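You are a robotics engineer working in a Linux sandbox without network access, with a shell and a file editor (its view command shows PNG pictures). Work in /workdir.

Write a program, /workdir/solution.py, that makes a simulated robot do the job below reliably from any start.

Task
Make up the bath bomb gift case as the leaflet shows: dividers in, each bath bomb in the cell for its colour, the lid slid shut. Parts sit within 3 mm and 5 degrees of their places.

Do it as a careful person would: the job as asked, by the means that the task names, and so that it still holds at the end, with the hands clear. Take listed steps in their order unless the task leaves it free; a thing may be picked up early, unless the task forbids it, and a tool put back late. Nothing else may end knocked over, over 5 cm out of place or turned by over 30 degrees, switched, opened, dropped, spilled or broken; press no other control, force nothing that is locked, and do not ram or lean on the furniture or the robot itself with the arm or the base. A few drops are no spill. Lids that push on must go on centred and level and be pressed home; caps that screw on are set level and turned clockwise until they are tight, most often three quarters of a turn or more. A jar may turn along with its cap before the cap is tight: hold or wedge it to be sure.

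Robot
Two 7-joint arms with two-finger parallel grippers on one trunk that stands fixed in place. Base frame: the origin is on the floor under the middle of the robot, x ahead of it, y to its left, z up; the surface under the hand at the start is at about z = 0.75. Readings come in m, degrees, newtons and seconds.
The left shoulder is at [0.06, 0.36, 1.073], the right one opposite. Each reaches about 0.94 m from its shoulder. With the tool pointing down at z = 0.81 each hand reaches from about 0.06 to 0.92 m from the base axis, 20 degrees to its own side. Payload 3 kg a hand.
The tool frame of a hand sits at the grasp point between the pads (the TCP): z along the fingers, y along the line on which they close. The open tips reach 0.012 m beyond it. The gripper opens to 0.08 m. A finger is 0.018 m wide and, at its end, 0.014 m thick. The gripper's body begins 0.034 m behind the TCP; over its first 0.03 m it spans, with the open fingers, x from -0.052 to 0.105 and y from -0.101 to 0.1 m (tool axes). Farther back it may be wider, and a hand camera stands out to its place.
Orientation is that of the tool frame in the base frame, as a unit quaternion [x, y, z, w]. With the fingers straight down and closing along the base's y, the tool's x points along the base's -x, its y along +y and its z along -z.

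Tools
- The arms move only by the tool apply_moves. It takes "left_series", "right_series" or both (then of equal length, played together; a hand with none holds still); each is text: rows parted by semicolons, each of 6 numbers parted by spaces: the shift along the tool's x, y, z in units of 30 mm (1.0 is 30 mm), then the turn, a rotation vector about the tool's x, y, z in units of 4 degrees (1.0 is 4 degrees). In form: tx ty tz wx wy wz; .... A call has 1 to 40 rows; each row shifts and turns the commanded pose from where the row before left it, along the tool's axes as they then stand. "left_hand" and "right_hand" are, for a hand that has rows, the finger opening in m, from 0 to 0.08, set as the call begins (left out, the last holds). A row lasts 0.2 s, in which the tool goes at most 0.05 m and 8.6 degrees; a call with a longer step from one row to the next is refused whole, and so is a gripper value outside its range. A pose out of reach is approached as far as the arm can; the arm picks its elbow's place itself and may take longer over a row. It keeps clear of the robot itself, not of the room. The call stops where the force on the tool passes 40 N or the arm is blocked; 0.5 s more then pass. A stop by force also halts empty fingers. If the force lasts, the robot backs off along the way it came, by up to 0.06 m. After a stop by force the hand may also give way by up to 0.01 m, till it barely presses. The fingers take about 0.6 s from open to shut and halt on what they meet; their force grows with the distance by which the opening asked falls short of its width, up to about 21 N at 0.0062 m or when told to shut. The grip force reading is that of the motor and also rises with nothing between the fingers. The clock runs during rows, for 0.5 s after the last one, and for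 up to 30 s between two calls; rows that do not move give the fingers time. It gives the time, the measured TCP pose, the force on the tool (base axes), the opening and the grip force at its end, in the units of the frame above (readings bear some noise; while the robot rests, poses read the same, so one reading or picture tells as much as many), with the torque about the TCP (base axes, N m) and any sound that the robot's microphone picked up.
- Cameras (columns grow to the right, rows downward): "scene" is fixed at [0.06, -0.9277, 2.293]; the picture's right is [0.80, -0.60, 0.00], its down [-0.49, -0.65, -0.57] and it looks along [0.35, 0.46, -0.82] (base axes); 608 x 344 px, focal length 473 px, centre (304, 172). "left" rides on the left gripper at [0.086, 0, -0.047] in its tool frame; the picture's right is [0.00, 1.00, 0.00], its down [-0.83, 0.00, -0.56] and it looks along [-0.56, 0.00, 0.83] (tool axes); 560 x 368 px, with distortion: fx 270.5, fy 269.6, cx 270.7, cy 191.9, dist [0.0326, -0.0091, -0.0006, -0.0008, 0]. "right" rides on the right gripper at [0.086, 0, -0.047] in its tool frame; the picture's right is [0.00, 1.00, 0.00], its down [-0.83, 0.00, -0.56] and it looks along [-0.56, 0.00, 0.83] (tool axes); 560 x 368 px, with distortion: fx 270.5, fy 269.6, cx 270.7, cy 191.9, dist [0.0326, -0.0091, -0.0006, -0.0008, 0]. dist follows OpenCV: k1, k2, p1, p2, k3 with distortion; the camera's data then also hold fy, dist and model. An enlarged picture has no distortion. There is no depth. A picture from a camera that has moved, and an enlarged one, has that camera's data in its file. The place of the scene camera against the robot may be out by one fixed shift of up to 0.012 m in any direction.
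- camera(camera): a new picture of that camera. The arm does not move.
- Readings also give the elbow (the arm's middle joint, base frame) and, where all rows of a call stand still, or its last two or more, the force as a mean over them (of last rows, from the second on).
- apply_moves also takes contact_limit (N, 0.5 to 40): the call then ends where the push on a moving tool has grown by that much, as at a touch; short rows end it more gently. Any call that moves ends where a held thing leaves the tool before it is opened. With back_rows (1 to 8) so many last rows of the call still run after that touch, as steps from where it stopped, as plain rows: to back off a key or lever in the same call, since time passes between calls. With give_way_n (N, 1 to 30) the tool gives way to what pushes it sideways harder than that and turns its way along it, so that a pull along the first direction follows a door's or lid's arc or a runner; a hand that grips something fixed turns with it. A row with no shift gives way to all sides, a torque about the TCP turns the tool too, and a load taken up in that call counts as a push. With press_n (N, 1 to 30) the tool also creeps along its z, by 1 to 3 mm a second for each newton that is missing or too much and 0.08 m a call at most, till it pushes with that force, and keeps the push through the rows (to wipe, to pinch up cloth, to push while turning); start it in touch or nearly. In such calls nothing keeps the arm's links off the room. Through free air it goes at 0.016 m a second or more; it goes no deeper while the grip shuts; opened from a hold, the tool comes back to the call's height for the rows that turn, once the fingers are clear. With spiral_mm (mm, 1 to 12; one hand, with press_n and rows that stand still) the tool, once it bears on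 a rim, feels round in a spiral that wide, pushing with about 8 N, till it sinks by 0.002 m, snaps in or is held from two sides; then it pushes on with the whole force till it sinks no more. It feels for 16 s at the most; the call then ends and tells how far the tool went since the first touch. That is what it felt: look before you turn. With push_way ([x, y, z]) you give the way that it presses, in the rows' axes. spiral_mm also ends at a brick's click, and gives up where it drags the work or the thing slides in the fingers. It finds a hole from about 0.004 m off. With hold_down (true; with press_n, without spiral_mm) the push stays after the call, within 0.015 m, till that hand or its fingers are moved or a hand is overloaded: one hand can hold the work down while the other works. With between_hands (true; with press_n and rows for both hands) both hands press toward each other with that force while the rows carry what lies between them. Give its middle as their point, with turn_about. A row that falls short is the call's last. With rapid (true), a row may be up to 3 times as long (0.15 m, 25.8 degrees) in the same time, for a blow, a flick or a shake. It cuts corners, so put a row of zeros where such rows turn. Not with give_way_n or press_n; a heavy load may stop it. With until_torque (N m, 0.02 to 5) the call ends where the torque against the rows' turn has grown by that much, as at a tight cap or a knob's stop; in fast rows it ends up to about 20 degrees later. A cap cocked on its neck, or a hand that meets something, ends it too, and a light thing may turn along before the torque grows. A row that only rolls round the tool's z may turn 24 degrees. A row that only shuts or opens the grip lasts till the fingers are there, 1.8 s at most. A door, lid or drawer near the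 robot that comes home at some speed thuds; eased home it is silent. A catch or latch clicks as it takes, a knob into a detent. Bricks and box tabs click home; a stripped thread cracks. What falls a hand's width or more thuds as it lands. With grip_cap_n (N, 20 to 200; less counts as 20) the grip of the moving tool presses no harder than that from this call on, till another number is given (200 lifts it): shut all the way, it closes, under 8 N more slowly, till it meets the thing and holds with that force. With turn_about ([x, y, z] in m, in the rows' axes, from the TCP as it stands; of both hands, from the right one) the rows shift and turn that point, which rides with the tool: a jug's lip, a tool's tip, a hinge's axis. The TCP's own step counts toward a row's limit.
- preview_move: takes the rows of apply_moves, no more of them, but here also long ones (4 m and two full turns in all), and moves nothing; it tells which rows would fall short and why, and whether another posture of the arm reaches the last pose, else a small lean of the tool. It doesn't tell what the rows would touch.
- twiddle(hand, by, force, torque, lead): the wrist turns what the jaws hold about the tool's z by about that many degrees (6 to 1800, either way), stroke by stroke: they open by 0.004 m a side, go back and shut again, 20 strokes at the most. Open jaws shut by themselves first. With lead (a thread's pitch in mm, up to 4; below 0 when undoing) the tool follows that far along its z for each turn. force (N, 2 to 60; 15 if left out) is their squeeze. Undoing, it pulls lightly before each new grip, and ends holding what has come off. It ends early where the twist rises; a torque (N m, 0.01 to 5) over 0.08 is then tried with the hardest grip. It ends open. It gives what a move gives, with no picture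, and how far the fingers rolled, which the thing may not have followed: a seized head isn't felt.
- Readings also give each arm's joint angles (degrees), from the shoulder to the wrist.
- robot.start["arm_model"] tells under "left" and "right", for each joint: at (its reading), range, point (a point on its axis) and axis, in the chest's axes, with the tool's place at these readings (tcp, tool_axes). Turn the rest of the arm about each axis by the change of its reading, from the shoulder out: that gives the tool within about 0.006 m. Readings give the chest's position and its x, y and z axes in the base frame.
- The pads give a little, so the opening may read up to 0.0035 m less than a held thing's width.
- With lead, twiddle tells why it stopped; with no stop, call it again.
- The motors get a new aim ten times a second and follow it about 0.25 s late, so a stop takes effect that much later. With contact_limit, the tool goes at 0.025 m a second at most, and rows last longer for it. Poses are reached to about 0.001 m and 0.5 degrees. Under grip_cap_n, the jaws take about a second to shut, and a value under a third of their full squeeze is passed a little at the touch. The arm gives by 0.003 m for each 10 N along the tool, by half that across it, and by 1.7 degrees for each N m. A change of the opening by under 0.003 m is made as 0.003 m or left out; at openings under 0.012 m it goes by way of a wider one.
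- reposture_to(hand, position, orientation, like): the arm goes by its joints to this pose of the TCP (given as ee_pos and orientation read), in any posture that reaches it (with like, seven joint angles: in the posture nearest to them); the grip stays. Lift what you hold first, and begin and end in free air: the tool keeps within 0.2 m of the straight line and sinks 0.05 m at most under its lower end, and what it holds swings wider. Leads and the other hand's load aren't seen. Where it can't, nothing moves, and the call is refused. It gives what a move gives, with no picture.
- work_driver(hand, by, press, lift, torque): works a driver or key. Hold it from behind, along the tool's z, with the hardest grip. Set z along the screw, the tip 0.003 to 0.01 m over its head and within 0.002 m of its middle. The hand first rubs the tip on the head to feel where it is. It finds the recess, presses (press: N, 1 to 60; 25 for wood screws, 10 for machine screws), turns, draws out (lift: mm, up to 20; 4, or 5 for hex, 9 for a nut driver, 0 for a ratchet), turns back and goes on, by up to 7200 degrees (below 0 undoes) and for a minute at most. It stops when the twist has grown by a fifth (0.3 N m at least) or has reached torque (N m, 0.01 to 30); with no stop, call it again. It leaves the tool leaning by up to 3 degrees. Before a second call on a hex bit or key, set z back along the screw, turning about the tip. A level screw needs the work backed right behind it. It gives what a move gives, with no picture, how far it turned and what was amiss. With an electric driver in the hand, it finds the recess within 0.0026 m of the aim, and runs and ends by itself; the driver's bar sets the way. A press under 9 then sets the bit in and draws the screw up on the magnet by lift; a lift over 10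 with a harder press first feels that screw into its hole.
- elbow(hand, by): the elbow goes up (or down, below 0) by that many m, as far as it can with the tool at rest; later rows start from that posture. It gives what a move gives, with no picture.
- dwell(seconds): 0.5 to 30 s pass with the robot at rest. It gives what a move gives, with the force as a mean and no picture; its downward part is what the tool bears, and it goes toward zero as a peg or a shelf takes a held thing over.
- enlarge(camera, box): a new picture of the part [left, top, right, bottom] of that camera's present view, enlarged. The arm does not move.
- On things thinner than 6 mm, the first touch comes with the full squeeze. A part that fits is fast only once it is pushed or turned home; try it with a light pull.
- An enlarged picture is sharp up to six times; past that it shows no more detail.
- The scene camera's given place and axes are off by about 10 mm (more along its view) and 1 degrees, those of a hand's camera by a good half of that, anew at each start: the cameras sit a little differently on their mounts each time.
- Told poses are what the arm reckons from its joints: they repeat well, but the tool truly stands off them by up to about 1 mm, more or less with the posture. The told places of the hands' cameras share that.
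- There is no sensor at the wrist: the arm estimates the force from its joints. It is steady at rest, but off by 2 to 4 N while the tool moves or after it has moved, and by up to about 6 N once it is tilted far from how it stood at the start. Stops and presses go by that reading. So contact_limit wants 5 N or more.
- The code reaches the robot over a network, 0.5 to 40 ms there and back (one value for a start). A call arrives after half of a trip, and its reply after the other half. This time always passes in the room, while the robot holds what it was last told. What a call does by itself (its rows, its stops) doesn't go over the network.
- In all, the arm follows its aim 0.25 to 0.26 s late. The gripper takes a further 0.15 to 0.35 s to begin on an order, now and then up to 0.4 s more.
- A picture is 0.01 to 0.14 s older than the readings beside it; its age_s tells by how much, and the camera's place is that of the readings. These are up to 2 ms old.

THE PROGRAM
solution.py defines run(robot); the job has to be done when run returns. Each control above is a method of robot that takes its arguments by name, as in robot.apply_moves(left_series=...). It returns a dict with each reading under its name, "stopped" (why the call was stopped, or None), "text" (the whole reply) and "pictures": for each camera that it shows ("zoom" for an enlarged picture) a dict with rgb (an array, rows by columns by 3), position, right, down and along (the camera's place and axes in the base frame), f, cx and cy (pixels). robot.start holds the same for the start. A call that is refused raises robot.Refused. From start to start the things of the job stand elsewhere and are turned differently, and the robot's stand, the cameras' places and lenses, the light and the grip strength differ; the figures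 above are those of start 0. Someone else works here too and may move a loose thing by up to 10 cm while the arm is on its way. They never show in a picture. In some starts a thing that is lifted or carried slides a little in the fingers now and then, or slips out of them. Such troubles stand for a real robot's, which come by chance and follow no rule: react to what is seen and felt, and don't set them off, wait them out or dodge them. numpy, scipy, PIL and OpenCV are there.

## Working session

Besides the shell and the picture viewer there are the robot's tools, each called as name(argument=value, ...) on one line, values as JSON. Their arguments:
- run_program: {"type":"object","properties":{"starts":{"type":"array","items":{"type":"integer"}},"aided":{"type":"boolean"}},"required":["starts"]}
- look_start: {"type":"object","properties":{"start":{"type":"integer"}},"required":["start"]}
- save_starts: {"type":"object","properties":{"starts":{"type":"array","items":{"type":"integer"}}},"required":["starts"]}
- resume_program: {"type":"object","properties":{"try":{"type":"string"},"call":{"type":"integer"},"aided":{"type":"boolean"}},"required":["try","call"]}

Start 0 reads:
t: 0.0
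left_ee_pos: [0.566, 0.0334, 1.0501]
left_orientation: [0.0, 1.0, 0.0, 0.0]
left_wrist_force: [0.0, 0.0, 0.0]
left_ft_torque: [0.0, 0.0, 0.0]
left_opening: 0.08
left_grasp_force: 0.1
left_joint angles: [27.5, 10.4, 5.6, 108.3, -1.2, 61.3, 33.6]
left_elbow: [0.1779, 0.289, 1.3688]
right_ee_pos: [0.4641, -0.4073, 1.0348]
right_orientation: [0.0, 1.0, 0.0, 0.0]
right_wrist_force: [0.0, 0.0, 0.0]
right_ft_torque: [0.0, 0.0, 0.0]
right_opening: 0.08
right_grasp_force: 0.1
right_joint angles: [-6.9, -22.0, 0.2, 147.4, 0.1, 54.6, -6.8]
right_elbow: [0.0179, -0.3549, 1.3971]
chest position: [0.0001, 0.0, 1.073]
chest axes: [[1.0, 0.0, 0.0], [0.0, 1.0, 0.0], [0.0, 0.0, 1.0]]
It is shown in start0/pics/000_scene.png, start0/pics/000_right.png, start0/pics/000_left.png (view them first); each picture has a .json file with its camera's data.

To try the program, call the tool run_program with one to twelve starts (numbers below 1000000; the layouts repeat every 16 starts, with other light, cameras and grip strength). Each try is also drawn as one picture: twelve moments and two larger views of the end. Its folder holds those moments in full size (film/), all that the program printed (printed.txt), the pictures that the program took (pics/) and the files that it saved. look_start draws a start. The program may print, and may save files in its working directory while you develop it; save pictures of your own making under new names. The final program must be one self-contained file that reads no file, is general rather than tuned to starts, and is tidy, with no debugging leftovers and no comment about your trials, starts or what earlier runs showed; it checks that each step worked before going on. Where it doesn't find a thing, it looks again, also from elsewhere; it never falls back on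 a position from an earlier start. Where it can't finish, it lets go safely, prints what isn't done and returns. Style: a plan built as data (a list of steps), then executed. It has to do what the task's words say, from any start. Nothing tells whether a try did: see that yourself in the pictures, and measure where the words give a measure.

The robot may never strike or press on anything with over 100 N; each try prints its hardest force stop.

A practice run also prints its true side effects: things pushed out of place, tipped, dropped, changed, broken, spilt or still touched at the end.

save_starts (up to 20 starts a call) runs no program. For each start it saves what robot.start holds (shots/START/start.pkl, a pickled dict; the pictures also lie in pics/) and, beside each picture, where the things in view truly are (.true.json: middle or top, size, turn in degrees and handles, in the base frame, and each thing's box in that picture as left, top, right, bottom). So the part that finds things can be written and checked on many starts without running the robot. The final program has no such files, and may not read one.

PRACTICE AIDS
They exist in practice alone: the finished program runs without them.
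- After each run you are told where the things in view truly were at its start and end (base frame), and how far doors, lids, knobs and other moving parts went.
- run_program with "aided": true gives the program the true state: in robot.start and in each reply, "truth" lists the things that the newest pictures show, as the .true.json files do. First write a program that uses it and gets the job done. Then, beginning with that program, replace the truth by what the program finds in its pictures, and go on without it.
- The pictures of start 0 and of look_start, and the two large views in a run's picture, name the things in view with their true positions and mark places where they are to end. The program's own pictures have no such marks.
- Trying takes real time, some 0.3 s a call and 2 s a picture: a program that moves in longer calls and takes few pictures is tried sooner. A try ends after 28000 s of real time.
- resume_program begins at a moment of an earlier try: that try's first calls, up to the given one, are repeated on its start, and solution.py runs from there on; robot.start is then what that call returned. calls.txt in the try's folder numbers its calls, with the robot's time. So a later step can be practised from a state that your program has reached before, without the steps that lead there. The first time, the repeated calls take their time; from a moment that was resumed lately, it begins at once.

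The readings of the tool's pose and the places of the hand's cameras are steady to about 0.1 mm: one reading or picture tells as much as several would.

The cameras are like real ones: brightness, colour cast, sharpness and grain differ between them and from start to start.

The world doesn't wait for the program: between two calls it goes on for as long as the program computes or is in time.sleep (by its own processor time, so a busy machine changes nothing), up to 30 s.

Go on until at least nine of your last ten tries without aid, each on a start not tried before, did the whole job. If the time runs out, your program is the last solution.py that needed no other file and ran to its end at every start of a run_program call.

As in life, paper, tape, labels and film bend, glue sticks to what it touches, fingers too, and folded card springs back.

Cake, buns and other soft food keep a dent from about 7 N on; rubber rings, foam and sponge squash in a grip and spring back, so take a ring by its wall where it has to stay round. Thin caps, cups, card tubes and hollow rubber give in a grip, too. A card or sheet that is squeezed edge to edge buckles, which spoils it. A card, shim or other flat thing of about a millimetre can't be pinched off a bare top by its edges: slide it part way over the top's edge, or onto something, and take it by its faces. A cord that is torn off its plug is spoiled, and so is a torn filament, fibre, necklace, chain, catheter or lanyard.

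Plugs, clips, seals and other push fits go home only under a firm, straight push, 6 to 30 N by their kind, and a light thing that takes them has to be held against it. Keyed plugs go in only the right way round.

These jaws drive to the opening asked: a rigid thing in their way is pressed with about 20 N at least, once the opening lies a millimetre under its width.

```bash
cd /workdir; ls -laR . | head -50; for f in start0/pics/*.json; do echo $f; cat $f; echo; done; nproc; python3 -c "import cv2,scipy,numpy;print(cv2.__version__,scipy.__version__,numpy.__version__)"
```

```text
.:
total 16
drwxr-xr-x  4 agent agent 4096 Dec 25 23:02 .
drwxr-xr-x 22 root  root  4096 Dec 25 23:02 ..
drwxr-xr-x  2 agent agent 4096 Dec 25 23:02 pics
drwxr-xr-x  3 agent agent 4096 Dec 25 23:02 start0

./pics:
total 8
drwxr-xr-x 2 agent agent 4096 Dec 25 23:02 .
drwxr-xr-x 4 agent agent 4096 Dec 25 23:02 ..

./start0:
total 12
drwxr-xr-x 3 agent agent 4096 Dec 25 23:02 .
drwxr-xr-x 4 agent agent 4096 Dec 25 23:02 ..
drwxr-xr-x 2 agent agent 4096 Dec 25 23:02 pics

./start0/pics:
total 872
drwxr-xr-x 2 agent agent   4096 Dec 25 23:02 .
drwxr-xr-x 3 agent agent   4096 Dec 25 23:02 ..
-rw-r--r-- 1 agent agent    275 Jan  1  1970 000_left.json
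-rw-r--r-- 1 agent agent 287107 Jan  1  1970 000_left.png
-rw-r--r-- 1 agent agent    276 Jan  1  1970 000_right.json
-rw-r--r-- 1 agent agent 262588 Jan  1  1970 000_right.png
-rw-r--r-- 1 agent agent    195 Jan  1  1970 000_scene.json
-rw-r--r-- 1 agent agent 314004 Jan  1  1970 000_scene.png
start0/pics/000_left.json
{"position": [0.4808, 0.0335, 1.0978], "right": [-0.0002, 1.0, -0.0009], "down": [0.827, 0.0007, 0.5622], "along": [0.5622, -0.0006, -0.827], "f": 270.5, "cx": 270.7, "cy": 191.9, "fy": 269.6, "dist": [0.0326, -0.0091, -0.0006, -0.0008, 0], "model": "radial", "age_s": 0.018}
start0/pics/000_right.json
{"position": [0.3781, -0.407, 1.0823], "right": [-0.0004, 1.0, -0.001], "down": [0.8269, 0.0009, 0.5623], "along": [0.5623, -0.0006, -0.8269], "f": 270.5, "cx": 270.7, "cy": 191.9, "fy": 269.6, "dist": [0.0326, -0.0091, -0.0006, -0.0008, 0], "model": "radial", "age_s": 0.027}
start0/pics/000_scene.json
{"position": [0.06, -0.9277, 2.293], "right": [0.7977, -0.6031, 0.0], "down": [-0.4938, -0.6531, -0.5741], "along": [0.3462, 0.458, -0.8188], "f": 472.6, "cx": 304.0, "cy": 172.0, "age_s": 0.099}
2
4.12.0 1.16.1 2.3.5
```

View /workdir/start0/pics/000_scene.png

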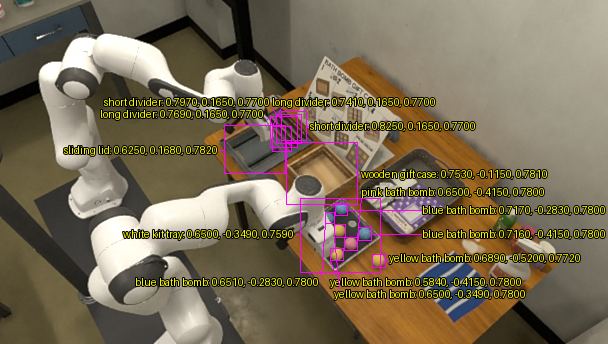

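View /workdir/start0/pics/000_left.png

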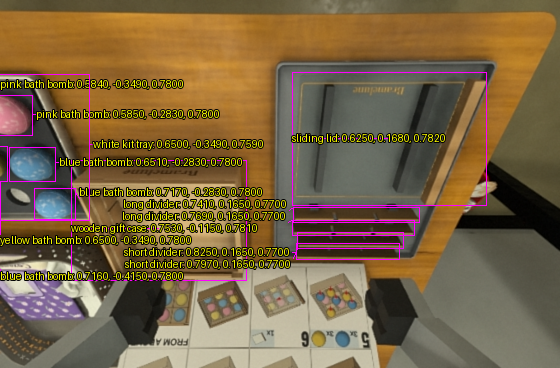

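View /workdir/start0/pics/000_right.png

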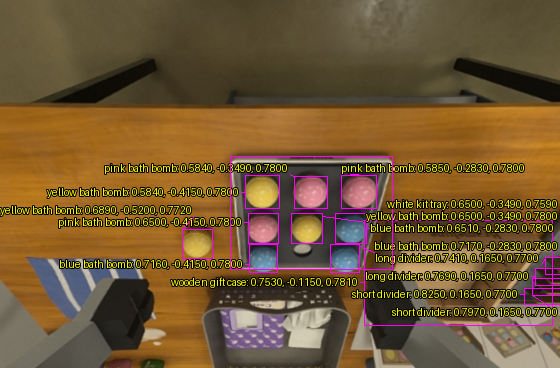

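save_starts(starts=[0,1,2,3,4,5,6,7,8,9,10,11,12,13,14,15])

```text
shots/0: start.pkl, pics/000_scene.true.json, pics/000_right.true.json, pics/000_left.true.json
shots/1: start.pkl, pics/000_scene.true.json, pics/000_right.true.json, pics/000_left.true.json
shots/2: start.pkl, pics/000_scene.true.json, pics/000_right.true.json, pics/000_left.true.json
shots/3: start.pkl, pics/000_scene.true.json, pics/000_right.true.json, pics/000_left.true.json
shots/4: start.pkl, pics/000_scene.true.json, pics/000_right.true.json, pics/000_left.true.json
shots/5: start.pkl, pics/000_scene.true.json, pics/000_right.true.json, pics/000_left.true.json
shots/6: start.pkl, pics/000_scene.true.json, pics/000_right.true.json, pics/000_left.true.json
shots/7: start.pkl, pics/000_scene.true.json, pics/000_right.true.json, pics/000_left.true.json
shots/8: start.pkl, pics/000_scene.true.json, pics/000_right.true.json, pics/000_left.true.json
shots/9: start.pkl, pics/000_scene.true.json, pics/000_right.true.json, pics/000_left.true.json
shots/10: start.pkl, pics/000_scene.true.json, pics/000_right.true.json, pics/000_left.true.json
shots/11: start.pkl, pics/000_scene.true.json, pics/000_right.true.json, pics/000_left.true.json
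shots/12: start.pkl, pics/000_scene.true.json, pics/000_right.true.json, pics/000_left.true.json
shots/13: start.pkl, pics/000_scene.true.json, pics/000_right.true.json, pics/000_left.true.json
shots/14: start.pkl, pics/000_scene.true.json, pics/000_right.true.json, pics/000_left.true.json
shots/15: start.pkl, pics/000_scene.true.json, pics/000_right.true.json, pics/000_left.true.json
```

```bash
cd /workdir; ls -R shots/0; cat shots/0/pics/000_scene.true.json; echo; python3 -c "
import pickle
s=pickle.load(open('shots/0/start.pkl','rb'))
for k,v in s.items():
    if k=='pictures':
        for c,p in v.items(): print(c,{a:(b if a!='rgb' else b.shape) for a,b in p.items()})
    else: print(k,repr(v))
"
```

```text
shots/0:
pics
start.pkl

shots/0/pics:
000_left.json
000_left.png
000_left.true.json
000_right.json
000_right.png
000_right.true.json
000_scene.json
000_scene.png
000_scene.true.json
{"time_s": 0.0, "things": [{"name": "wooden gift case", "centre": [0.753, -0.115, 0.781], "size": [0.206, 0.188, 0.063], "yaw": -90.0, "tilt": 0, "foot_top_z": [0.75, 0.813], "box": [286, 142, 357, 204]}, {"name": "long divider", "centre": [0.769, 0.165, 0.77], "size": [0.189, 0.004, 0.032], "yaw": -90.0, "tilt": 0, "foot_top_z": [0.754, 0.786], "box": [270, 116, 297, 147]}, {"name": "short divider", "centre": [0.825, 0.165, 0.77], "size": [0.171, 0.004, 0.032], "yaw": -90.0, "tilt": 0, "foot_top_z": [0.754, 0.786], "box": [281, 111, 306, 140]}, {"name": "long divider", "centre": [0.741, 0.165, 0.77], "size": [0.189, 0.004, 0.032], "yaw": -90.0, "tilt": 0, "foot_top_z": [0.754, 0.786], "box": [272, 126, 291, 151]}, {"name": "short divider", "centre": [0.797, 0.165, 0.77], "size": [0.171, 0.004, 0.032], "yaw": -90.0, "tilt": 0, "foot_top_z": [0.754, 0.786], "box": [276, 114, 301, 143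]}, {"name": "pink bath bomb", "centre": [0.585, -0.283, 0.78], "size": [0.045, 0.045, 0.045], "yaw": -90.0, "tilt": 0, "foot_top_z": [0.757, 0.802]}, {"name": "pink bath bomb", "centre": [0.584, -0.349, 0.78], "size": [0.045, 0.045, 0.045], "yaw": -90.0, "tilt": 0, "foot_top_z": [0.757, 0.802]}, {"name": "yellow bath bomb", "centre": [0.584, -0.415, 0.78], "size": [0.045, 0.045, 0.045], "yaw": -90.0, "tilt": 0, "foot_top_z": [0.757, 0.802], "box": [330, 248, 343, 260]}, {"name": "blue bath bomb", "centre": [0.651, -0.283, 0.78], "size": [0.045, 0.045, 0.045], "yaw": -90.0, "tilt": 0, "foot_top_z": [0.757, 0.803], "box": [325, 212, 334, 223]}, {"name": "yellow bath bomb", "centre": [0.65, -0.349, 0.78], "size": [0.045, 0.045, 0.045], "yaw": -90.0, "tilt": 0, "foot_top_z": [0.757, 0.802], "box": [334, 224, 345, 237]}, {"name": "pink bath bomb", "centre": [0.65, -0.415, 0.78], "size": [0.045, 0.045, 0.045], "yaw": -90.0, "tilt": 0, "foot_top_z": [0.757, 0.802], "box": [344, 237, 357, 250]}, {"name": "blue bath bomb", "centre": [0.717, -0.283, 0.78], "size": [0.045, 0.045, 0.045], "yaw": -90.0, "tilt": 0, "foot_top_z": [0.757, 0.802], "box": [335, 203, 347, 215]}, {"name": "blue bath bomb", "centre": [0.716, -0.415, 0.78], "size": [0.045, 0.045, 0.045], "yaw": 153.0, "tilt": 8, "foot_top_z": [0.753, 0.806], "box": [358, 227, 371, 240]}, {"name": "yellow bath bomb", "centre": [0.689, -0.52, 0.772], "size": [0.045, 0.045, 0.045], "yaw": 134.0, "tilt": 0, "foot_top_z": [0.75, 0.795], "box": [372, 254, 385, 267]}, {"name": "sliding lid", "centre": [0.625, 0.168, 0.782], "size": [0.201, 0.178, 0.02], "yaw": -90.0, "tilt": 0, "foot_top_z": [0.772, 0.792], "box": [224, 125, 285, 173]}, {"name": "white kit tray", "centre": [0.65, -0.349, 0.759], "size": [0.215, 0.215, 0.018], "yaw":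 -90.0, "tilt": 0, "foot_top_z": [0.75, 0.768], "box": [300, 198, 380, 272]}]}
stopped None
text 't: 0.0\nleft_ee_pos: [0.566, 0.0334, 1.0501]\nleft_orientation: [0.0, 1.0, 0.0, 0.0]\nleft_wrist_force: [0.0, 0.0, 0.0]\nleft_ft_torque: [0.0, 0.0, 0.0]\nleft_opening: 0.08\nleft_grasp_force: 0.1\nleft_joint angles: [27.5, 10.4, 5.6, 108.3, -1.2, 61.3, 33.6]\nleft_elbow: [0.1779, 0.289, 1.3688]\nright_ee_pos: [0.4641, -0.4073, 1.0348]\nright_orientation: [0.0, 1.0, 0.0, 0.0]\nright_wrist_force: [0.0, 0.0, 0.0]\nright_ft_torque: [0.0, 0.0, 0.0]\nright_opening: 0.08\nright_grasp_force: 0.1\nright_joint angles: [-6.9, -22.0, 0.2, 147.4, 0.1, 54.6, -6.8]\nright_elbow: [0.0179, -0.3549, 1.3971]\nchest position: [0.0001, 0.0, 1.073]\nchest axes: [[1.0, 0.0, 0.0], [0.0, 1.0, 0.0], [0.0, 0.0, 1.0]]'
t 0.0
left_ee_pos [0.566, 0.0334, 1.0501]
left_orientation [0.0, 1.0, 0.0, 0.0]
left_wrist_force [0.0, 0.0, 0.0]
left_ft_torque [0.0, 0.0, 0.0]
left_opening 0.08
left_grasp_force 0.1
left_joint angles [27.5, 10.4, 5.6, 108.3, -1.2, 61.3, 33.6]
left_elbow [0.1779, 0.289, 1.3688]
right_ee_pos [0.4641, -0.4073, 1.0348]
right_orientation [0.0, 1.0, 0.0, 0.0]
right_wrist_force [0.0, 0.0, 0.0]
right_ft_torque [0.0, 0.0, 0.0]
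right_opening 0.08
right_grasp_force 0.1
right_joint angles [-6.9, -22.0, 0.2, 147.4, 0.1, 54.6, -6.8]
right_elbow [0.0179, -0.3549, 1.3971]
chest position [0.0001, 0.0, 1.073]
chest axes [[1.0, 0.0, 0.0], [0.0, 1.0, 0.0], [0.0, 0.0, 1.0]]
scene {'position': array([ 0.06  , -0.9277,  2.293 ]), 'right': array([ 0.7977, -0.6031,  0.    ]), 'down': array([-0.4938, -0.6531, -0.5741]), 'along': array([ 0.3462,  0.458 , -0.8188]), 'f': 472.6, 'cx': 304.0, 'cy': 172.0, 'age_s': 0.099, 'rgb': (344, 608, 3)}
right {'position': array([ 0.3781, -0.407 ,  1.0823]), 'right': array([-4.e-04,  1.e+00, -1.e-03]), 'down': array([0.8269, 0.0009, 0.5623]), 'along': array([ 5.623e-01, -6.000e-04, -8.269e-01]), 'f': 270.5, 'cx': 270.7, 'cy': 191.9, 'fy': 269.6, 'dist': array([ 0.0326, -0.0091, -0.0006, -0.0008,  0.    ]), 'model': 'radial', 'age_s': 0.027, 'rgb': (368, 560, 3)}
left {'position': array([0.4808, 0.0335, 1.0978]), 'right': array([-2.e-04,  1.e+00, -9.e-04]), 'down': array([8.270e-01, 7.000e-04, 5.622e-01]), 'along': array([ 5.622e-01, -6.000e-04, -8.270e-01]), 'f': 270.5, 'cx': 270.7, 'cy': 191.9, 'fy': 269.6, 'dist': array([ 0.0326, -0.0091, -0.0006, -0.0008,  0.    ]), 'model': 'radial', 'age_s': 0.018, 'rgb': (368, 560, 3)}
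arm_model {'left': {'at': [27.53, 10.39, 5.62, 108.32, -1.16, 61.33, 33.61], 'range': [[-164.0, 164.0], [-99.0, 99.0], [-164.0, 164.0], [6.0, 174.0], [-164.0, 164.0], [-33.0, 179.0], [-209.0, 119.0]], 'point': [[0.06, 0.36, 0.0], [0.06, 0.36, 0.0], [0.1105, 0.3337, 0.3108], [0.1784, 0.2892, 0.296], [0.4929, 0.0821, 0.1842], [0.4929, 0.0821, 0.1842], [0.5662, 0.0334, 0.0772]], 'axis': [[0.0, 0.0, -1.0], [0.4621, 0.8868, 0.0], [-0.16, 0.0834, -0.9836], [0.5454, 0.838, -0.0177], [-0.7308, 0.4857, 0.4796], [0.5536, 0.8328, 0.0001], [-0.0002, 0.0, 1.0]], 'slides': [False, False, False, False, False, False, False], 'tcp': [0.5662, 0.0334, -0.0228], 'tool_axes': [[-1.0, 0.0, -0.0002], [0.0, 1.0, 0.0], [0.0002, 0.0, -1.0]]}, 'right': {'at': [-6.87, -22.0, 0.19, 147.4, 0.08, 54.6, -6.76], 'range': [[-164.0, 164.0], [-99.0, 99.0], [-164.0, 164.0], [6.0, 174.0], [-164.0, 164.0], [-33.0, 179.0], [-209.0, 119.0]], 'point': [[0.06, -0.36, 0.0], [0.06, -0.36, 0.0], [-0.0575, -0.3458, 0.293], [0.0185, -0.3547, 0.3239], [0.3768, -0.397, 0.1687], [0.3768, -0.397, 0.1687], [0.4642, -0.4073, 0.0617]], 'axis': [[0.0, 0.0, 1.0], [0.1196, 0.9928, 0.0], [-0.3718, 0.0448, 0.9272], [0.1165, 0.9932, -0.0012], [0.8095, -0.0957, -0.5793], [0.1174, 0.9931, 0.0], [0.0, 0.0, -1.0]], 'slides': [False, False, False, False, False, False, False], 'tcp': [0.4642, -0.4073, -0.0383], 'tool_axes': [[-1.0, -0.0003, 0.0], [-0.0003, 1.0, 0.0], [0.0, 0.0, -1.0]]}}
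```

```bash
cd /workdir; mkdir -p dev v; cat > dev/mont.py <<'E'
import pickle,cv2,numpy as np,sys
def mont(ims,cols):
    h=max(i.shape[0] for i in ims); w=max(i.shape[1] for i in ims)
    rows=(len(ims)+cols-1)//cols
    o=np.zeros((rows*h,cols*w,3),np.uint8)
    for k,i in enumerate(ims):
        o[k//cols*h:k//cols*h+i.shape[0],k%cols*w:k%cols*w+i.shape[1]]=i
    return o
if __name__=='__main__':
    ims=[]
    for s in range(16):
        p=pickle.load(open(f'shots/{s}/start.pkl','rb'))['pictures']['scene']['rgb'][...,::-1].copy()
        cv2.putText(p,str(s),(5,20),0,0.7,(0,255,255),2)
        ims.append(p)
    cv2.imwrite('v/scenes0.png',mont(ims[:9],3)); cv2.imwrite('v/scenes1.png',mont(ims[9:],3))
E
python3 dev/mont.py; python3 - <<'E'
import json,pickle
for s in range(16):
    t=json.load(open(f'/workdir/shots/{s}/pics/000_scene.true.json'))['things']
    st=pickle.load(open(f'/workdir/shots/{s}/start.pkl','rb'))
    print('==',s,st['left_ee_pos'],st['right_ee_pos'],st['chest position'],st['pictures']['scene']['position'])
    for x in t:
        if 'bomb' not in x['name']: print('  ',x['name'],x['centre'],x['size'],x['yaw'],x['tilt'],x['foot_top_z'])
    print('   ',[(x['name'][:3],x['centre'][0],x['centre'][1],x['centre'][2]) for x in t if 'bomb' in x['name'] ], [x['size'][0] for x in t if 'bomb' in x['name']][:1])
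E
```

```text
== 0 [0.566, 0.0334, 1.0501] [0.4641, -0.4073, 1.0348] [0.0001, 0.0, 1.073] [ 0.06   -0.9277  2.293 ]
   wooden gift case [0.753, -0.115, 0.781] [0.206, 0.188, 0.063] -90.0 0 [0.75, 0.813]
   long divider [0.769, 0.165, 0.77] [0.189, 0.004, 0.032] -90.0 0 [0.754, 0.786]
   short divider [0.825, 0.165, 0.77] [0.171, 0.004, 0.032] -90.0 0 [0.754, 0.786]
   long divider [0.741, 0.165, 0.77] [0.189, 0.004, 0.032] -90.0 0 [0.754, 0.786]
   short divider [0.797, 0.165, 0.77] [0.171, 0.004, 0.032] -90.0 0 [0.754, 0.786]
   sliding lid [0.625, 0.168, 0.782] [0.201, 0.178, 0.02] -90.0 0 [0.772, 0.792]
   white kit tray [0.65, -0.349, 0.759] [0.215, 0.215, 0.018] -90.0 0 [0.75, 0.768]
    [('pin', 0.585, -0.283, 0.78), ('pin', 0.584, -0.349, 0.78), ('yel', 0.584, -0.415, 0.78), ('blu', 0.651, -0.283, 0.78), ('yel', 0.65, -0.349, 0.78), ('pin', 0.65, -0.415, 0.78), ('blu', 0.717, -0.283, 0.78), ('blu', 0.716, -0.415, 0.78), ('yel', 0.689, -0.52, 0.772)] [0.045]
== 1 [0.5838, 0.2512, 1.032] [0.588, -0.2604, 1.1089] [-0.0001, 0.0001, 1.073] [0.1474 0.6968 1.4336]
   wooden gift case [0.662, 0.092, 0.781] [0.206, 0.188, 0.063] -92.0 0 [0.75, 0.813]
   long divider [0.716, 0.358, 0.77] [0.189, 0.004, 0.032] -93.0 0 [0.754, 0.786]
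   short divider [0.771, 0.355, 0.77] [0.171, 0.004, 0.032] -93.0 0 [0.754, 0.786]
   long divider [0.688, 0.359, 0.77] [0.189, 0.004, 0.032] -93.0 0 [0.754, 0.786]
   short divider [0.743, 0.357, 0.77] [0.171, 0.004, 0.032] -93.0 0 [0.754, 0.786]
   sliding lid [0.572, 0.367, 0.782] [0.201, 0.178, 0.02] -93.0 0 [0.772, 0.792]
   grey kit tray [0.632, 0.362, 0.761] [0.25, 0.32, 0.022] -93.0 0 [0.75, 0.772]
    [('pin', 0.513, -0.076, 0.78), ('pin', 0.511, -0.142, 0.78), ('yel', 0.508, -0.208, 0.78), ('blu', 0.579, -0.078, 0.78), ('yel', 0.576, -0.144, 0.78), ('pin', 0.567, -0.289, 0.772), ('blu', 0.645, -0.081, 0.78), ('blu', 0.642, -0.147, 0.78), ('yel', 0.64, -0.213, 0.78)] [0.045]
== 2 [0.5576, 0.1875, 1.0314] [0.5234, -0.3122, 1.0762] [-0.0001, -0.0, 1.073] [0.4265 0.0941 1.8089]
   wooden gift case [0.76, 0.016, 0.781] [0.206, 0.188, 0.063] -88.0 0 [0.75, 0.813]
   long divider [0.769, 0.265, 0.77] [0.189, 0.004, 0.032] -90.0 0 [0.754, 0.786]
   short divider [0.825, 0.265, 0.77] [0.171, 0.004, 0.032] -90.0 0 [0.754, 0.786]
   long divider [0.741, 0.265, 0.77] [0.189, 0.004, 0.032] -90.0 0 [0.754, 0.786]
   short divider [0.797, 0.265, 0.77] [0.171, 0.004, 0.032] -90.0 0 [0.754, 0.786]
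   sliding lid [0.625, 0.268, 0.782] [0.201, 0.178, 0.02] -90.0 0 [0.772, 0.792]
   grey kit tray [0.685, 0.265, 0.761] [0.25, 0.32, 0.022] -90.0 0 [0.75, 0.772]
    [('pin', 0.603, -0.178, 0.78), ('pin', 0.605, -0.244, 0.78), ('yel', 0.606, -0.31, 0.78), ('blu', 0.669, -0.177, 0.78), ('yel', 0.616, -0.412, 0.772), ('pin', 0.734, -0.409, 0.772), ('blu', 0.735, -0.175, 0.78), ('blu', 0.737, -0.241, 0.78), ('yel', 0.738, -0.307, 0.78)] [0.045]
== 3 [0.4632, 0.2272, 1.0697] [0.555, -0.204, 1.0526] [0.0001, -0.0, 1.073] [-0.0361  0.9333  1.5561]
   wooden gift case [0.7, 0.05, 0.781] [0.206, 0.188, 0.063] -90.0 0 [0.75, 0.813]
   long divider [0.763, 0.339, 0.77] [0.189, 0.004, 0.032] -81.0 0 [0.754, 0.786]
   short divider [0.818, 0.348, 0.77] [0.171, 0.004, 0.032] -81.0 0 [0.754, 0.786]
   long divider [0.735, 0.334, 0.77] [0.189, 0.004, 0.032] -81.0 0 [0.754, 0.786]
   short divider [0.791, 0.343, 0.77] [0.171, 0.004, 0.032] -81.0 0 [0.754, 0.786]
   sliding lid [0.621, 0.318, 0.782] [0.201, 0.178, 0.02] -81.0 0 [0.772, 0.792]
   white kit tray [0.621, -0.187, 0.759] [0.215, 0.215, 0.018] -95.0 0 [0.75, 0.768]
    [('pin', 0.562, -0.115, 0.78), ('pin', 0.556, -0.181, 0.78), ('yel', 0.549, -0.247, 0.78), ('blu', 0.627, -0.121, 0.78), ('yel', 0.621, -0.187, 0.78), ('pin', 0.618, -0.338, 0.772), ('blu', 0.693, -0.128, 0.78), ('blu', 0.687, -0.193, 0.78), ('yel', 0.681, -0.259, 0.78)] [0.045]
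== 4 [0.538, 0.2647, 1.1079] [0.4735, -0.2475, 1.1086] [-0.0001, 0.0, 1.073] [0.0032 1.0026 1.5501]
   wooden gift case [0.727, 0.113, 0.781] [0.206, 0.188, 0.063] -105.0 0 [0.75, 0.813]
   long divider [0.776, 0.397, 0.77] [0.189, 0.004, 0.032] -91.0 0 [0.754, 0.786]
   short divider [0.832, 0.396, 0.77] [0.171, 0.004, 0.032] -91.0 0 [0.754, 0.786]
   long divider [0.748, 0.398, 0.77] [0.189, 0.004, 0.032] -91.0 0 [0.754, 0.786]
   short divider [0.804, 0.396, 0.77] [0.171, 0.004, 0.032] -91.0 0 [0.754, 0.786]
   sliding lid [0.632, 0.403, 0.782] [0.201, 0.178, 0.02] -91.0 0 [0.772, 0.792]
   grey kit tray [0.692, 0.399, 0.761] [0.25, 0.32, 0.022] -91.0 0 [0.75, 0.772]
    [('pin', 0.591, -0.081, 0.78), ('pin', 0.595, -0.147, 0.78), ('yel', 0.599, -0.212, 0.78), ('blu', 0.657, -0.077, 0.78), ('yel', 0.629, -0.312, 0.772), ('pin', 0.665, -0.208, 0.78), ('blu', 0.723, -0.073, 0.78), ('blu', 0.727, -0.139, 0.78), ('yel', 0.748, -0.31, 0.772)] [0.045]
== 5 [0.5114, 0.1574, 1.0921] [0.6404, -0.2624, 1.0065] [-0.0001, 0.0, 1.073] [0.2905 0.759  1.368 ]
   wooden gift case [0.724, 0.061, 0.781] [0.206, 0.188, 0.063] -90.0 0 [0.75, 0.813]
   long divider [0.773, 0.333, 0.77] [0.189, 0.004, 0.032] -88.0 0 [0.754, 0.786]
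   short divider [0.829, 0.334, 0.77] [0.171, 0.004, 0.032] -88.0 0 [0.754, 0.786]
   long divider [0.745, 0.332, 0.77] [0.189, 0.004, 0.032] -88.0 0 [0.754, 0.786]
   short divider [0.801, 0.333, 0.77] [0.171, 0.004, 0.032] -88.0 0 [0.754, 0.786]
   sliding lid [0.629, 0.331, 0.782] [0.201, 0.178, 0.02] -88.0 0 [0.772, 0.792]
   white kit tray [0.655, -0.19, 0.759] [0.215, 0.215, 0.018] -94.0 0 [0.75, 0.768]
    [('pin', 0.593, -0.12, 0.78), ('pin', 0.589, -0.186, 0.78), ('yel', 0.585, -0.252, 0.78), ('blu', 0.659, -0.124, 0.78), ('yel', 0.655, -0.19, 0.78), ('pin', 0.715, -0.358, 0.772), ('blu', 0.725, -0.128, 0.78), ('blu', 0.72, -0.194, 0.78), ('yel', 0.716, -0.26, 0.78)] [0.045]
== 6 [0.5775, 0.0321, 1.01] [0.4913, -0.3294, 1.0023] [0.0, -0.0, 1.073] [0.3316 0.0663 1.8162]
   wooden gift case [0.595, -0.041, 0.781] [0.206, 0.188, 0.063] -91.0 0 [0.75, 0.813]
   long divider [0.676, 0.214, 0.77] [0.189, 0.004, 0.032] -89.0 0 [0.754, 0.786]
   short divider [0.732, 0.215, 0.77] [0.171, 0.004, 0.032] -89.0 0 [0.754, 0.786]
   long divider [0.648, 0.214, 0.77] [0.189, 0.004, 0.032] -89.0 0 [0.754, 0.786]
   short divider [0.704, 0.215, 0.77] [0.171, 0.004, 0.032] -89.0 0 [0.754, 0.786]
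   sliding lid [0.532, 0.214, 0.782] [0.201, 0.178, 0.02] -89.0 0 [0.772, 0.792]
   white kit tray [0.561, -0.289, 0.759] [0.215, 0.215, 0.018] -87.0 0 [0.75, 0.768]
    [('pin', 0.492, -0.227, 0.78), ('pin', 0.495, -0.292, 0.78), ('yel', 0.498, -0.358, 0.78), ('blu', 0.558, -0.223, 0.78), ('yel', 0.573, -0.473, 0.772), ('pin', 0.564, -0.355, 0.78), ('blu', 0.624, -0.22, 0.78), ('blu', 0.627, -0.286, 0.78), ('yel', 0.63, -0.352, 0.78)] [0.045]
== 7 [0.6486, 0.2014, 1.0168] [0.578, -0.3291, 1.0307] [0.0, 0.0002, 1.0729] [-0.1044 -0.9575  2.0907]
   wooden gift case [0.724, 0.069, 0.781] [0.206, 0.188, 0.063] -75.0 0 [0.75, 0.813]
   long divider [0.767, 0.352, 0.77] [0.189, 0.004, 0.032] -87.0 0 [0.754, 0.786]
   short divider [0.823, 0.355, 0.77] [0.171, 0.004, 0.032] -87.0 0 [0.754, 0.786]
   long divider [0.739, 0.351, 0.77] [0.189, 0.004, 0.032] -87.0 0 [0.754, 0.786]
   short divider [0.795, 0.354, 0.77] [0.171, 0.004, 0.032] -87.0 0 [0.754, 0.786]
   sliding lid [0.623, 0.347, 0.782] [0.201, 0.178, 0.02] -87.0 0 [0.772, 0.792]
   grey kit tray [0.683, 0.348, 0.761] [0.25, 0.32, 0.022] -87.0 0 [0.75, 0.772]
    [('pin', 0.579, -0.134, 0.78), ('pin', 0.579, -0.2, 0.78), ('yel', 0.579, -0.266, 0.78), ('blu', 0.645, -0.134, 0.78), ('yel', 0.645, -0.2, 0.78), ('pin', 0.645, -0.266, 0.78), ('blu', 0.711, -0.134, 0.78), ('blu', 0.689, -0.369, 0.772), ('yel', 0.711, -0.266, 0.78)] [0.045]
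== 8 [0.5246, 0.1229, 1.0645] [0.4896, -0.3306, 1.0134] [-0.0001, 0.0, 1.073] [ 0.2873 -0.7979  1.88  ]
   wooden gift case [0.781, 0.014, 0.781] [0.206, 0.188, 0.063] -90.0 0 [0.75, 0.813]
   long divider [0.817, 0.261, 0.77] [0.189, 0.004, 0.032] -89.0 0 [0.754, 0.786]
   short divider [0.873, 0.262, 0.77] [0.171, 0.004, 0.032] -89.0 0 [0.754, 0.786]
   long divider [0.789, 0.26, 0.77] [0.189, 0.004, 0.032] -89.0 0 [0.754, 0.786]
   short divider [0.845, 0.261, 0.77] [0.171, 0.004, 0.032] -89.0 0 [0.754, 0.786]
   sliding lid [0.673, 0.261, 0.782] [0.201, 0.178, 0.02] -89.0 0 [0.772, 0.792]
   white kit tray [0.684, -0.23, 0.759] [0.215, 0.215, 0.018] -91.0 0 [0.75, 0.768]
    [('pin', 0.619, -0.164, 0.78), ('pin', 0.618, -0.23, 0.78), ('yel', 0.618, -0.296, 0.78), ('blu', 0.685, -0.164, 0.78), ('yel', 0.68, -0.418, 0.772), ('pin', 0.797, -0.415, 0.772), ('blu', 0.751, -0.165, 0.78), ('blu', 0.75, -0.231, 0.78), ('yel', 0.75, -0.297, 0.78)] [0.045]
== 9 [0.5288, 0.1834, 1.0171] [0.6122, -0.3, 1.0072] [0.0001, 0.0, 1.0729] [-0.3303  1.0625  1.7911]
   wooden gift case [0.761, 0.091, 0.781] [0.206, 0.188, 0.063] -84.0 0 [0.75, 0.813]
   long divider [0.815, 0.35, 0.77] [0.189, 0.004, 0.032] -92.0 0 [0.754, 0.786]
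   short divider [0.871, 0.348, 0.77] [0.171, 0.004, 0.032] -92.0 0 [0.754, 0.786]
   long divider [0.787, 0.351, 0.77] [0.189, 0.004, 0.032] -92.0 0 [0.754, 0.786]
   short divider [0.843, 0.349, 0.77] [0.171, 0.004, 0.032] -92.0 0 [0.754, 0.786]
   sliding lid [0.671, 0.358, 0.782] [0.201, 0.178, 0.02] -92.0 0 [0.772, 0.792]
   white kit tray [0.697, -0.189, 0.759] [0.215, 0.215, 0.018] -85.0 0 [0.75, 0.768]
    [('pin', 0.625, -0.13, 0.78), ('pin', 0.631, -0.195, 0.78), ('yel', 0.637, -0.261, 0.78), ('blu', 0.691, -0.124, 0.78), ('yel', 0.697, -0.189, 0.78), ('pin', 0.703, -0.255, 0.78), ('blu', 0.757, -0.118, 0.78), ('blu', 0.763, -0.184, 0.78), ('yel', 0.708, -0.367, 0.772)] [0.045]
== 10 [0.4239, 0.5691, 1.0622] [0.5847, -0.3588, 1.013] [0.0001, -0.0001, 1.073] [0.4086 0.655  1.726 ]
   wooden gift case [0.802, -0.096, 0.781] [0.206, 0.188, 0.063] -92.0 0 [0.75, 0.813]
   long divider [0.869, 0.165, 0.77] [0.189, 0.004, 0.032] -90.0 0 [0.754, 0.786]
   short divider [0.925, 0.165, 0.77] [0.171, 0.004, 0.032] -90.0 0 [0.754, 0.786]
   long divider [0.841, 0.165, 0.77] [0.189, 0.004, 0.032] -90.0 0 [0.754, 0.786]
   short divider [0.897, 0.165, 0.77] [0.171, 0.004, 0.032] -90.0 0 [0.754, 0.786]
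   sliding lid [0.725, 0.167, 0.782] [0.201, 0.178, 0.02] -90.0 0 [0.772, 0.792]
   white kit tray [0.715, -0.346, 0.759] [0.215, 0.215, 0.018] -89.0 0 [0.75, 0.768]
    [('pin', 0.648, -0.281, 0.78), ('pin', 0.649, -0.347, 0.78), ('yel', 0.651, -0.413, 0.78), ('blu', 0.714, -0.28, 0.78), ('yel', 0.715, -0.346, 0.78), ('pin', 0.725, -0.493, 0.772), ('blu', 0.78, -0.278, 0.78), ('blu', 0.781, -0.344, 0.78), ('yel', 0.849, -0.512, 0.772)] [0.045]
== 11 [0.4867, 0.2522, 1.07] [0.5501, -0.184, 1.0662] [0.0, -0.0001, 1.0731] [0.3572 0.3035 1.7969]
   wooden gift case [0.596, 0.107, 0.781] [0.206, 0.188, 0.063] -84.0 0 [0.75, 0.813]
   long divider [0.669, 0.365, 0.77] [0.189, 0.004, 0.032] -90.0 0 [0.754, 0.786]
   short divider [0.725, 0.365, 0.77] [0.171, 0.004, 0.032] -90.0 0 [0.754, 0.786]
   long divider [0.641, 0.365, 0.77] [0.189, 0.004, 0.032] -90.0 0 [0.754, 0.786]
   short divider [0.697, 0.365, 0.77] [0.171, 0.004, 0.032] -90.0 0 [0.754, 0.786]
   sliding lid [0.525, 0.367, 0.782] [0.201, 0.178, 0.02] -90.0 0 [0.772, 0.792]
   white kit tray [0.545, -0.15, 0.759] [0.215, 0.215, 0.018] -90.0 0 [0.75, 0.768]
    [('pin', 0.479, -0.084, 0.78), ('pin', 0.479, -0.15, 0.78), ('yel', 0.479, -0.216, 0.78), ('blu', 0.545, -0.084, 0.78), ('yel', 0.545, -0.15, 0.78), ('pin', 0.545, -0.216, 0.78), ('blu', 0.611, -0.084, 0.78), ('blu', 0.611, -0.15, 0.78), ('yel', 0.639, -0.302, 0.772)] [0.045]
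== 12 [0.5227, 0.2119, 1.092] [0.4662, -0.2917, 1.0253] [-0.0001, -0.0001, 1.0729] [0.1115 0.8261 1.7529]
   wooden gift case [0.707, 0.049, 0.781] [0.206, 0.188, 0.063] -93.0 0 [0.75, 0.813]
   long divider [0.769, 0.315, 0.77] [0.189, 0.004, 0.032] -90.0 0 [0.754, 0.786]
   short divider [0.825, 0.315, 0.77] [0.171, 0.004, 0.032] -90.0 0 [0.754, 0.786]
   long divider [0.741, 0.315, 0.77] [0.189, 0.004, 0.032] -90.0 0 [0.754, 0.786]
   short divider [0.797, 0.315, 0.77] [0.171, 0.004, 0.032] -90.0 0 [0.754, 0.786]
   sliding lid [0.625, 0.317, 0.782] [0.201, 0.178, 0.02] -90.0 0 [0.772, 0.792]
   white kit tray [0.653, -0.191, 0.759] [0.215, 0.215, 0.018] -90.0 0 [0.75, 0.768]
    [('pin', 0.587, -0.125, 0.78), ('pin', 0.587, -0.191, 0.78), ('yel', 0.587, -0.257, 0.78), ('blu', 0.653, -0.125, 0.78), ('yel', 0.718, -0.37, 0.772), ('pin', 0.619, -0.344, 0.772), ('blu', 0.719, -0.125, 0.78), ('blu', 0.719, -0.191, 0.78), ('yel', 0.719, -0.257, 0.78)] [0.045]
== 13 [0.531, 0.2289, 1.0074] [0.5854, -0.2084, 1.1067] [0.0002, -0.0001, 1.073] [ 0.106  -0.5896  1.4348]
   wooden gift case [0.59, 0.109, 0.781] [0.206, 0.188, 0.063] -89.0 0 [0.75, 0.813]
   long divider [0.665, 0.368, 0.77] [0.189, 0.004, 0.032] -89.0 0 [0.754, 0.786]
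   short divider [0.721, 0.369, 0.77] [0.171, 0.004, 0.032] -89.0 0 [0.754, 0.786]
   long divider [0.637, 0.367, 0.77] [0.189, 0.004, 0.032] -89.0 0 [0.754, 0.786]
   short divider [0.693, 0.368, 0.77] [0.171, 0.004, 0.032] -89.0 0 [0.754, 0.786]
   sliding lid [0.521, 0.367, 0.782] [0.201, 0.178, 0.02] -89.0 0 [0.772, 0.792]
   grey kit tray [0.581, 0.366, 0.761] [0.25, 0.32, 0.022] -89.0 0 [0.75, 0.772]
    [('pin', 0.478, -0.07, 0.78), ('pin', 0.48, -0.136, 0.78), ('yel', 0.482, -0.202, 0.78), ('blu', 0.544, -0.068, 0.78), ('yel', 0.511, -0.302, 0.772), ('pin', 0.548, -0.2, 0.78), ('blu', 0.61, -0.066, 0.78), ('blu', 0.612, -0.132, 0.78), ('yel', 0.608, -0.318, 0.772)] [0.045]
== 14 [0.6249, 0.043, 1.051] [0.5392, -0.376, 1.0549] [-0.0, 0.0001, 1.0728] [-0.1    -0.9955  2.2334]
   wooden gift case [0.732, -0.101, 0.781] [0.206, 0.188, 0.063] -98.0 0 [0.75, 0.813]
   long divider [0.766, 0.183, 0.77] [0.189, 0.004, 0.032] -88.0 0 [0.754, 0.786]
   short divider [0.822, 0.184, 0.77] [0.171, 0.004, 0.032] -88.0 0 [0.754, 0.786]
   long divider [0.738, 0.182, 0.77] [0.189, 0.004, 0.032] -88.0 0 [0.754, 0.786]
   short divider [0.794, 0.183, 0.77] [0.171, 0.004, 0.032] -88.0 0 [0.754, 0.786]
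   sliding lid [0.622, 0.181, 0.782] [0.201, 0.178, 0.02] -88.0 0 [0.772, 0.792]
   white kit tray [0.628, -0.374, 0.759] [0.215, 0.215, 0.018] -92.0 0 [0.75, 0.768]
    [('pin', 0.565, -0.306, 0.78), ('pin', 0.562, -0.372, 0.78), ('yel', 0.56, -0.438, 0.78), ('blu', 0.631, -0.309, 0.78), ('yel', 0.667, -0.571, 0.772), ('pin', 0.626, -0.44, 0.78), ('blu', 0.697, -0.311, 0.78), ('blu', 0.694, -0.377, 0.78), ('yel', 0.692, -0.443, 0.78)] [0.045]
== 15 [0.6513, 0.0337, 1.0859] [0.3975, -0.3346, 1.0404] [-0.0, 0.0, 1.0729] [ 0.3843 -0.7321  1.5931]
   wooden gift case [0.71, -0.096, 0.781] [0.206, 0.188, 0.063] -93.0 0 [0.75, 0.813]
   long divider [0.768, 0.198, 0.77] [0.189, 0.004, 0.032] -87.0 0 [0.754, 0.786]
   short divider [0.824, 0.201, 0.77] [0.171, 0.004, 0.032] -87.0 0 [0.754, 0.786]
   long divider [0.74, 0.196, 0.77] [0.189, 0.004, 0.032] -87.0 0 [0.754, 0.786]
   short divider [0.796, 0.199, 0.77] [0.171, 0.004, 0.032] -87.0 0 [0.754, 0.786]
   sliding lid [0.624, 0.191, 0.782] [0.201, 0.178, 0.02] -87.0 0 [0.772, 0.792]
   grey kit tray [0.684, 0.193, 0.761] [0.25, 0.32, 0.022] -87.0 0 [0.75, 0.772]
    [('pin', 0.562, -0.279, 0.78), ('pin', 0.567, -0.345, 0.78), ('yel', 0.572, -0.41, 0.78), ('blu', 0.628, -0.274, 0.78), ('yel', 0.619, -0.503, 0.772), ('pin', 0.638, -0.405, 0.78), ('blu', 0.694, -0.269, 0.78), ('blu', 0.699, -0.334, 0.78), ('yel', 0.749, -0.509, 0.772)] [0.045]
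```

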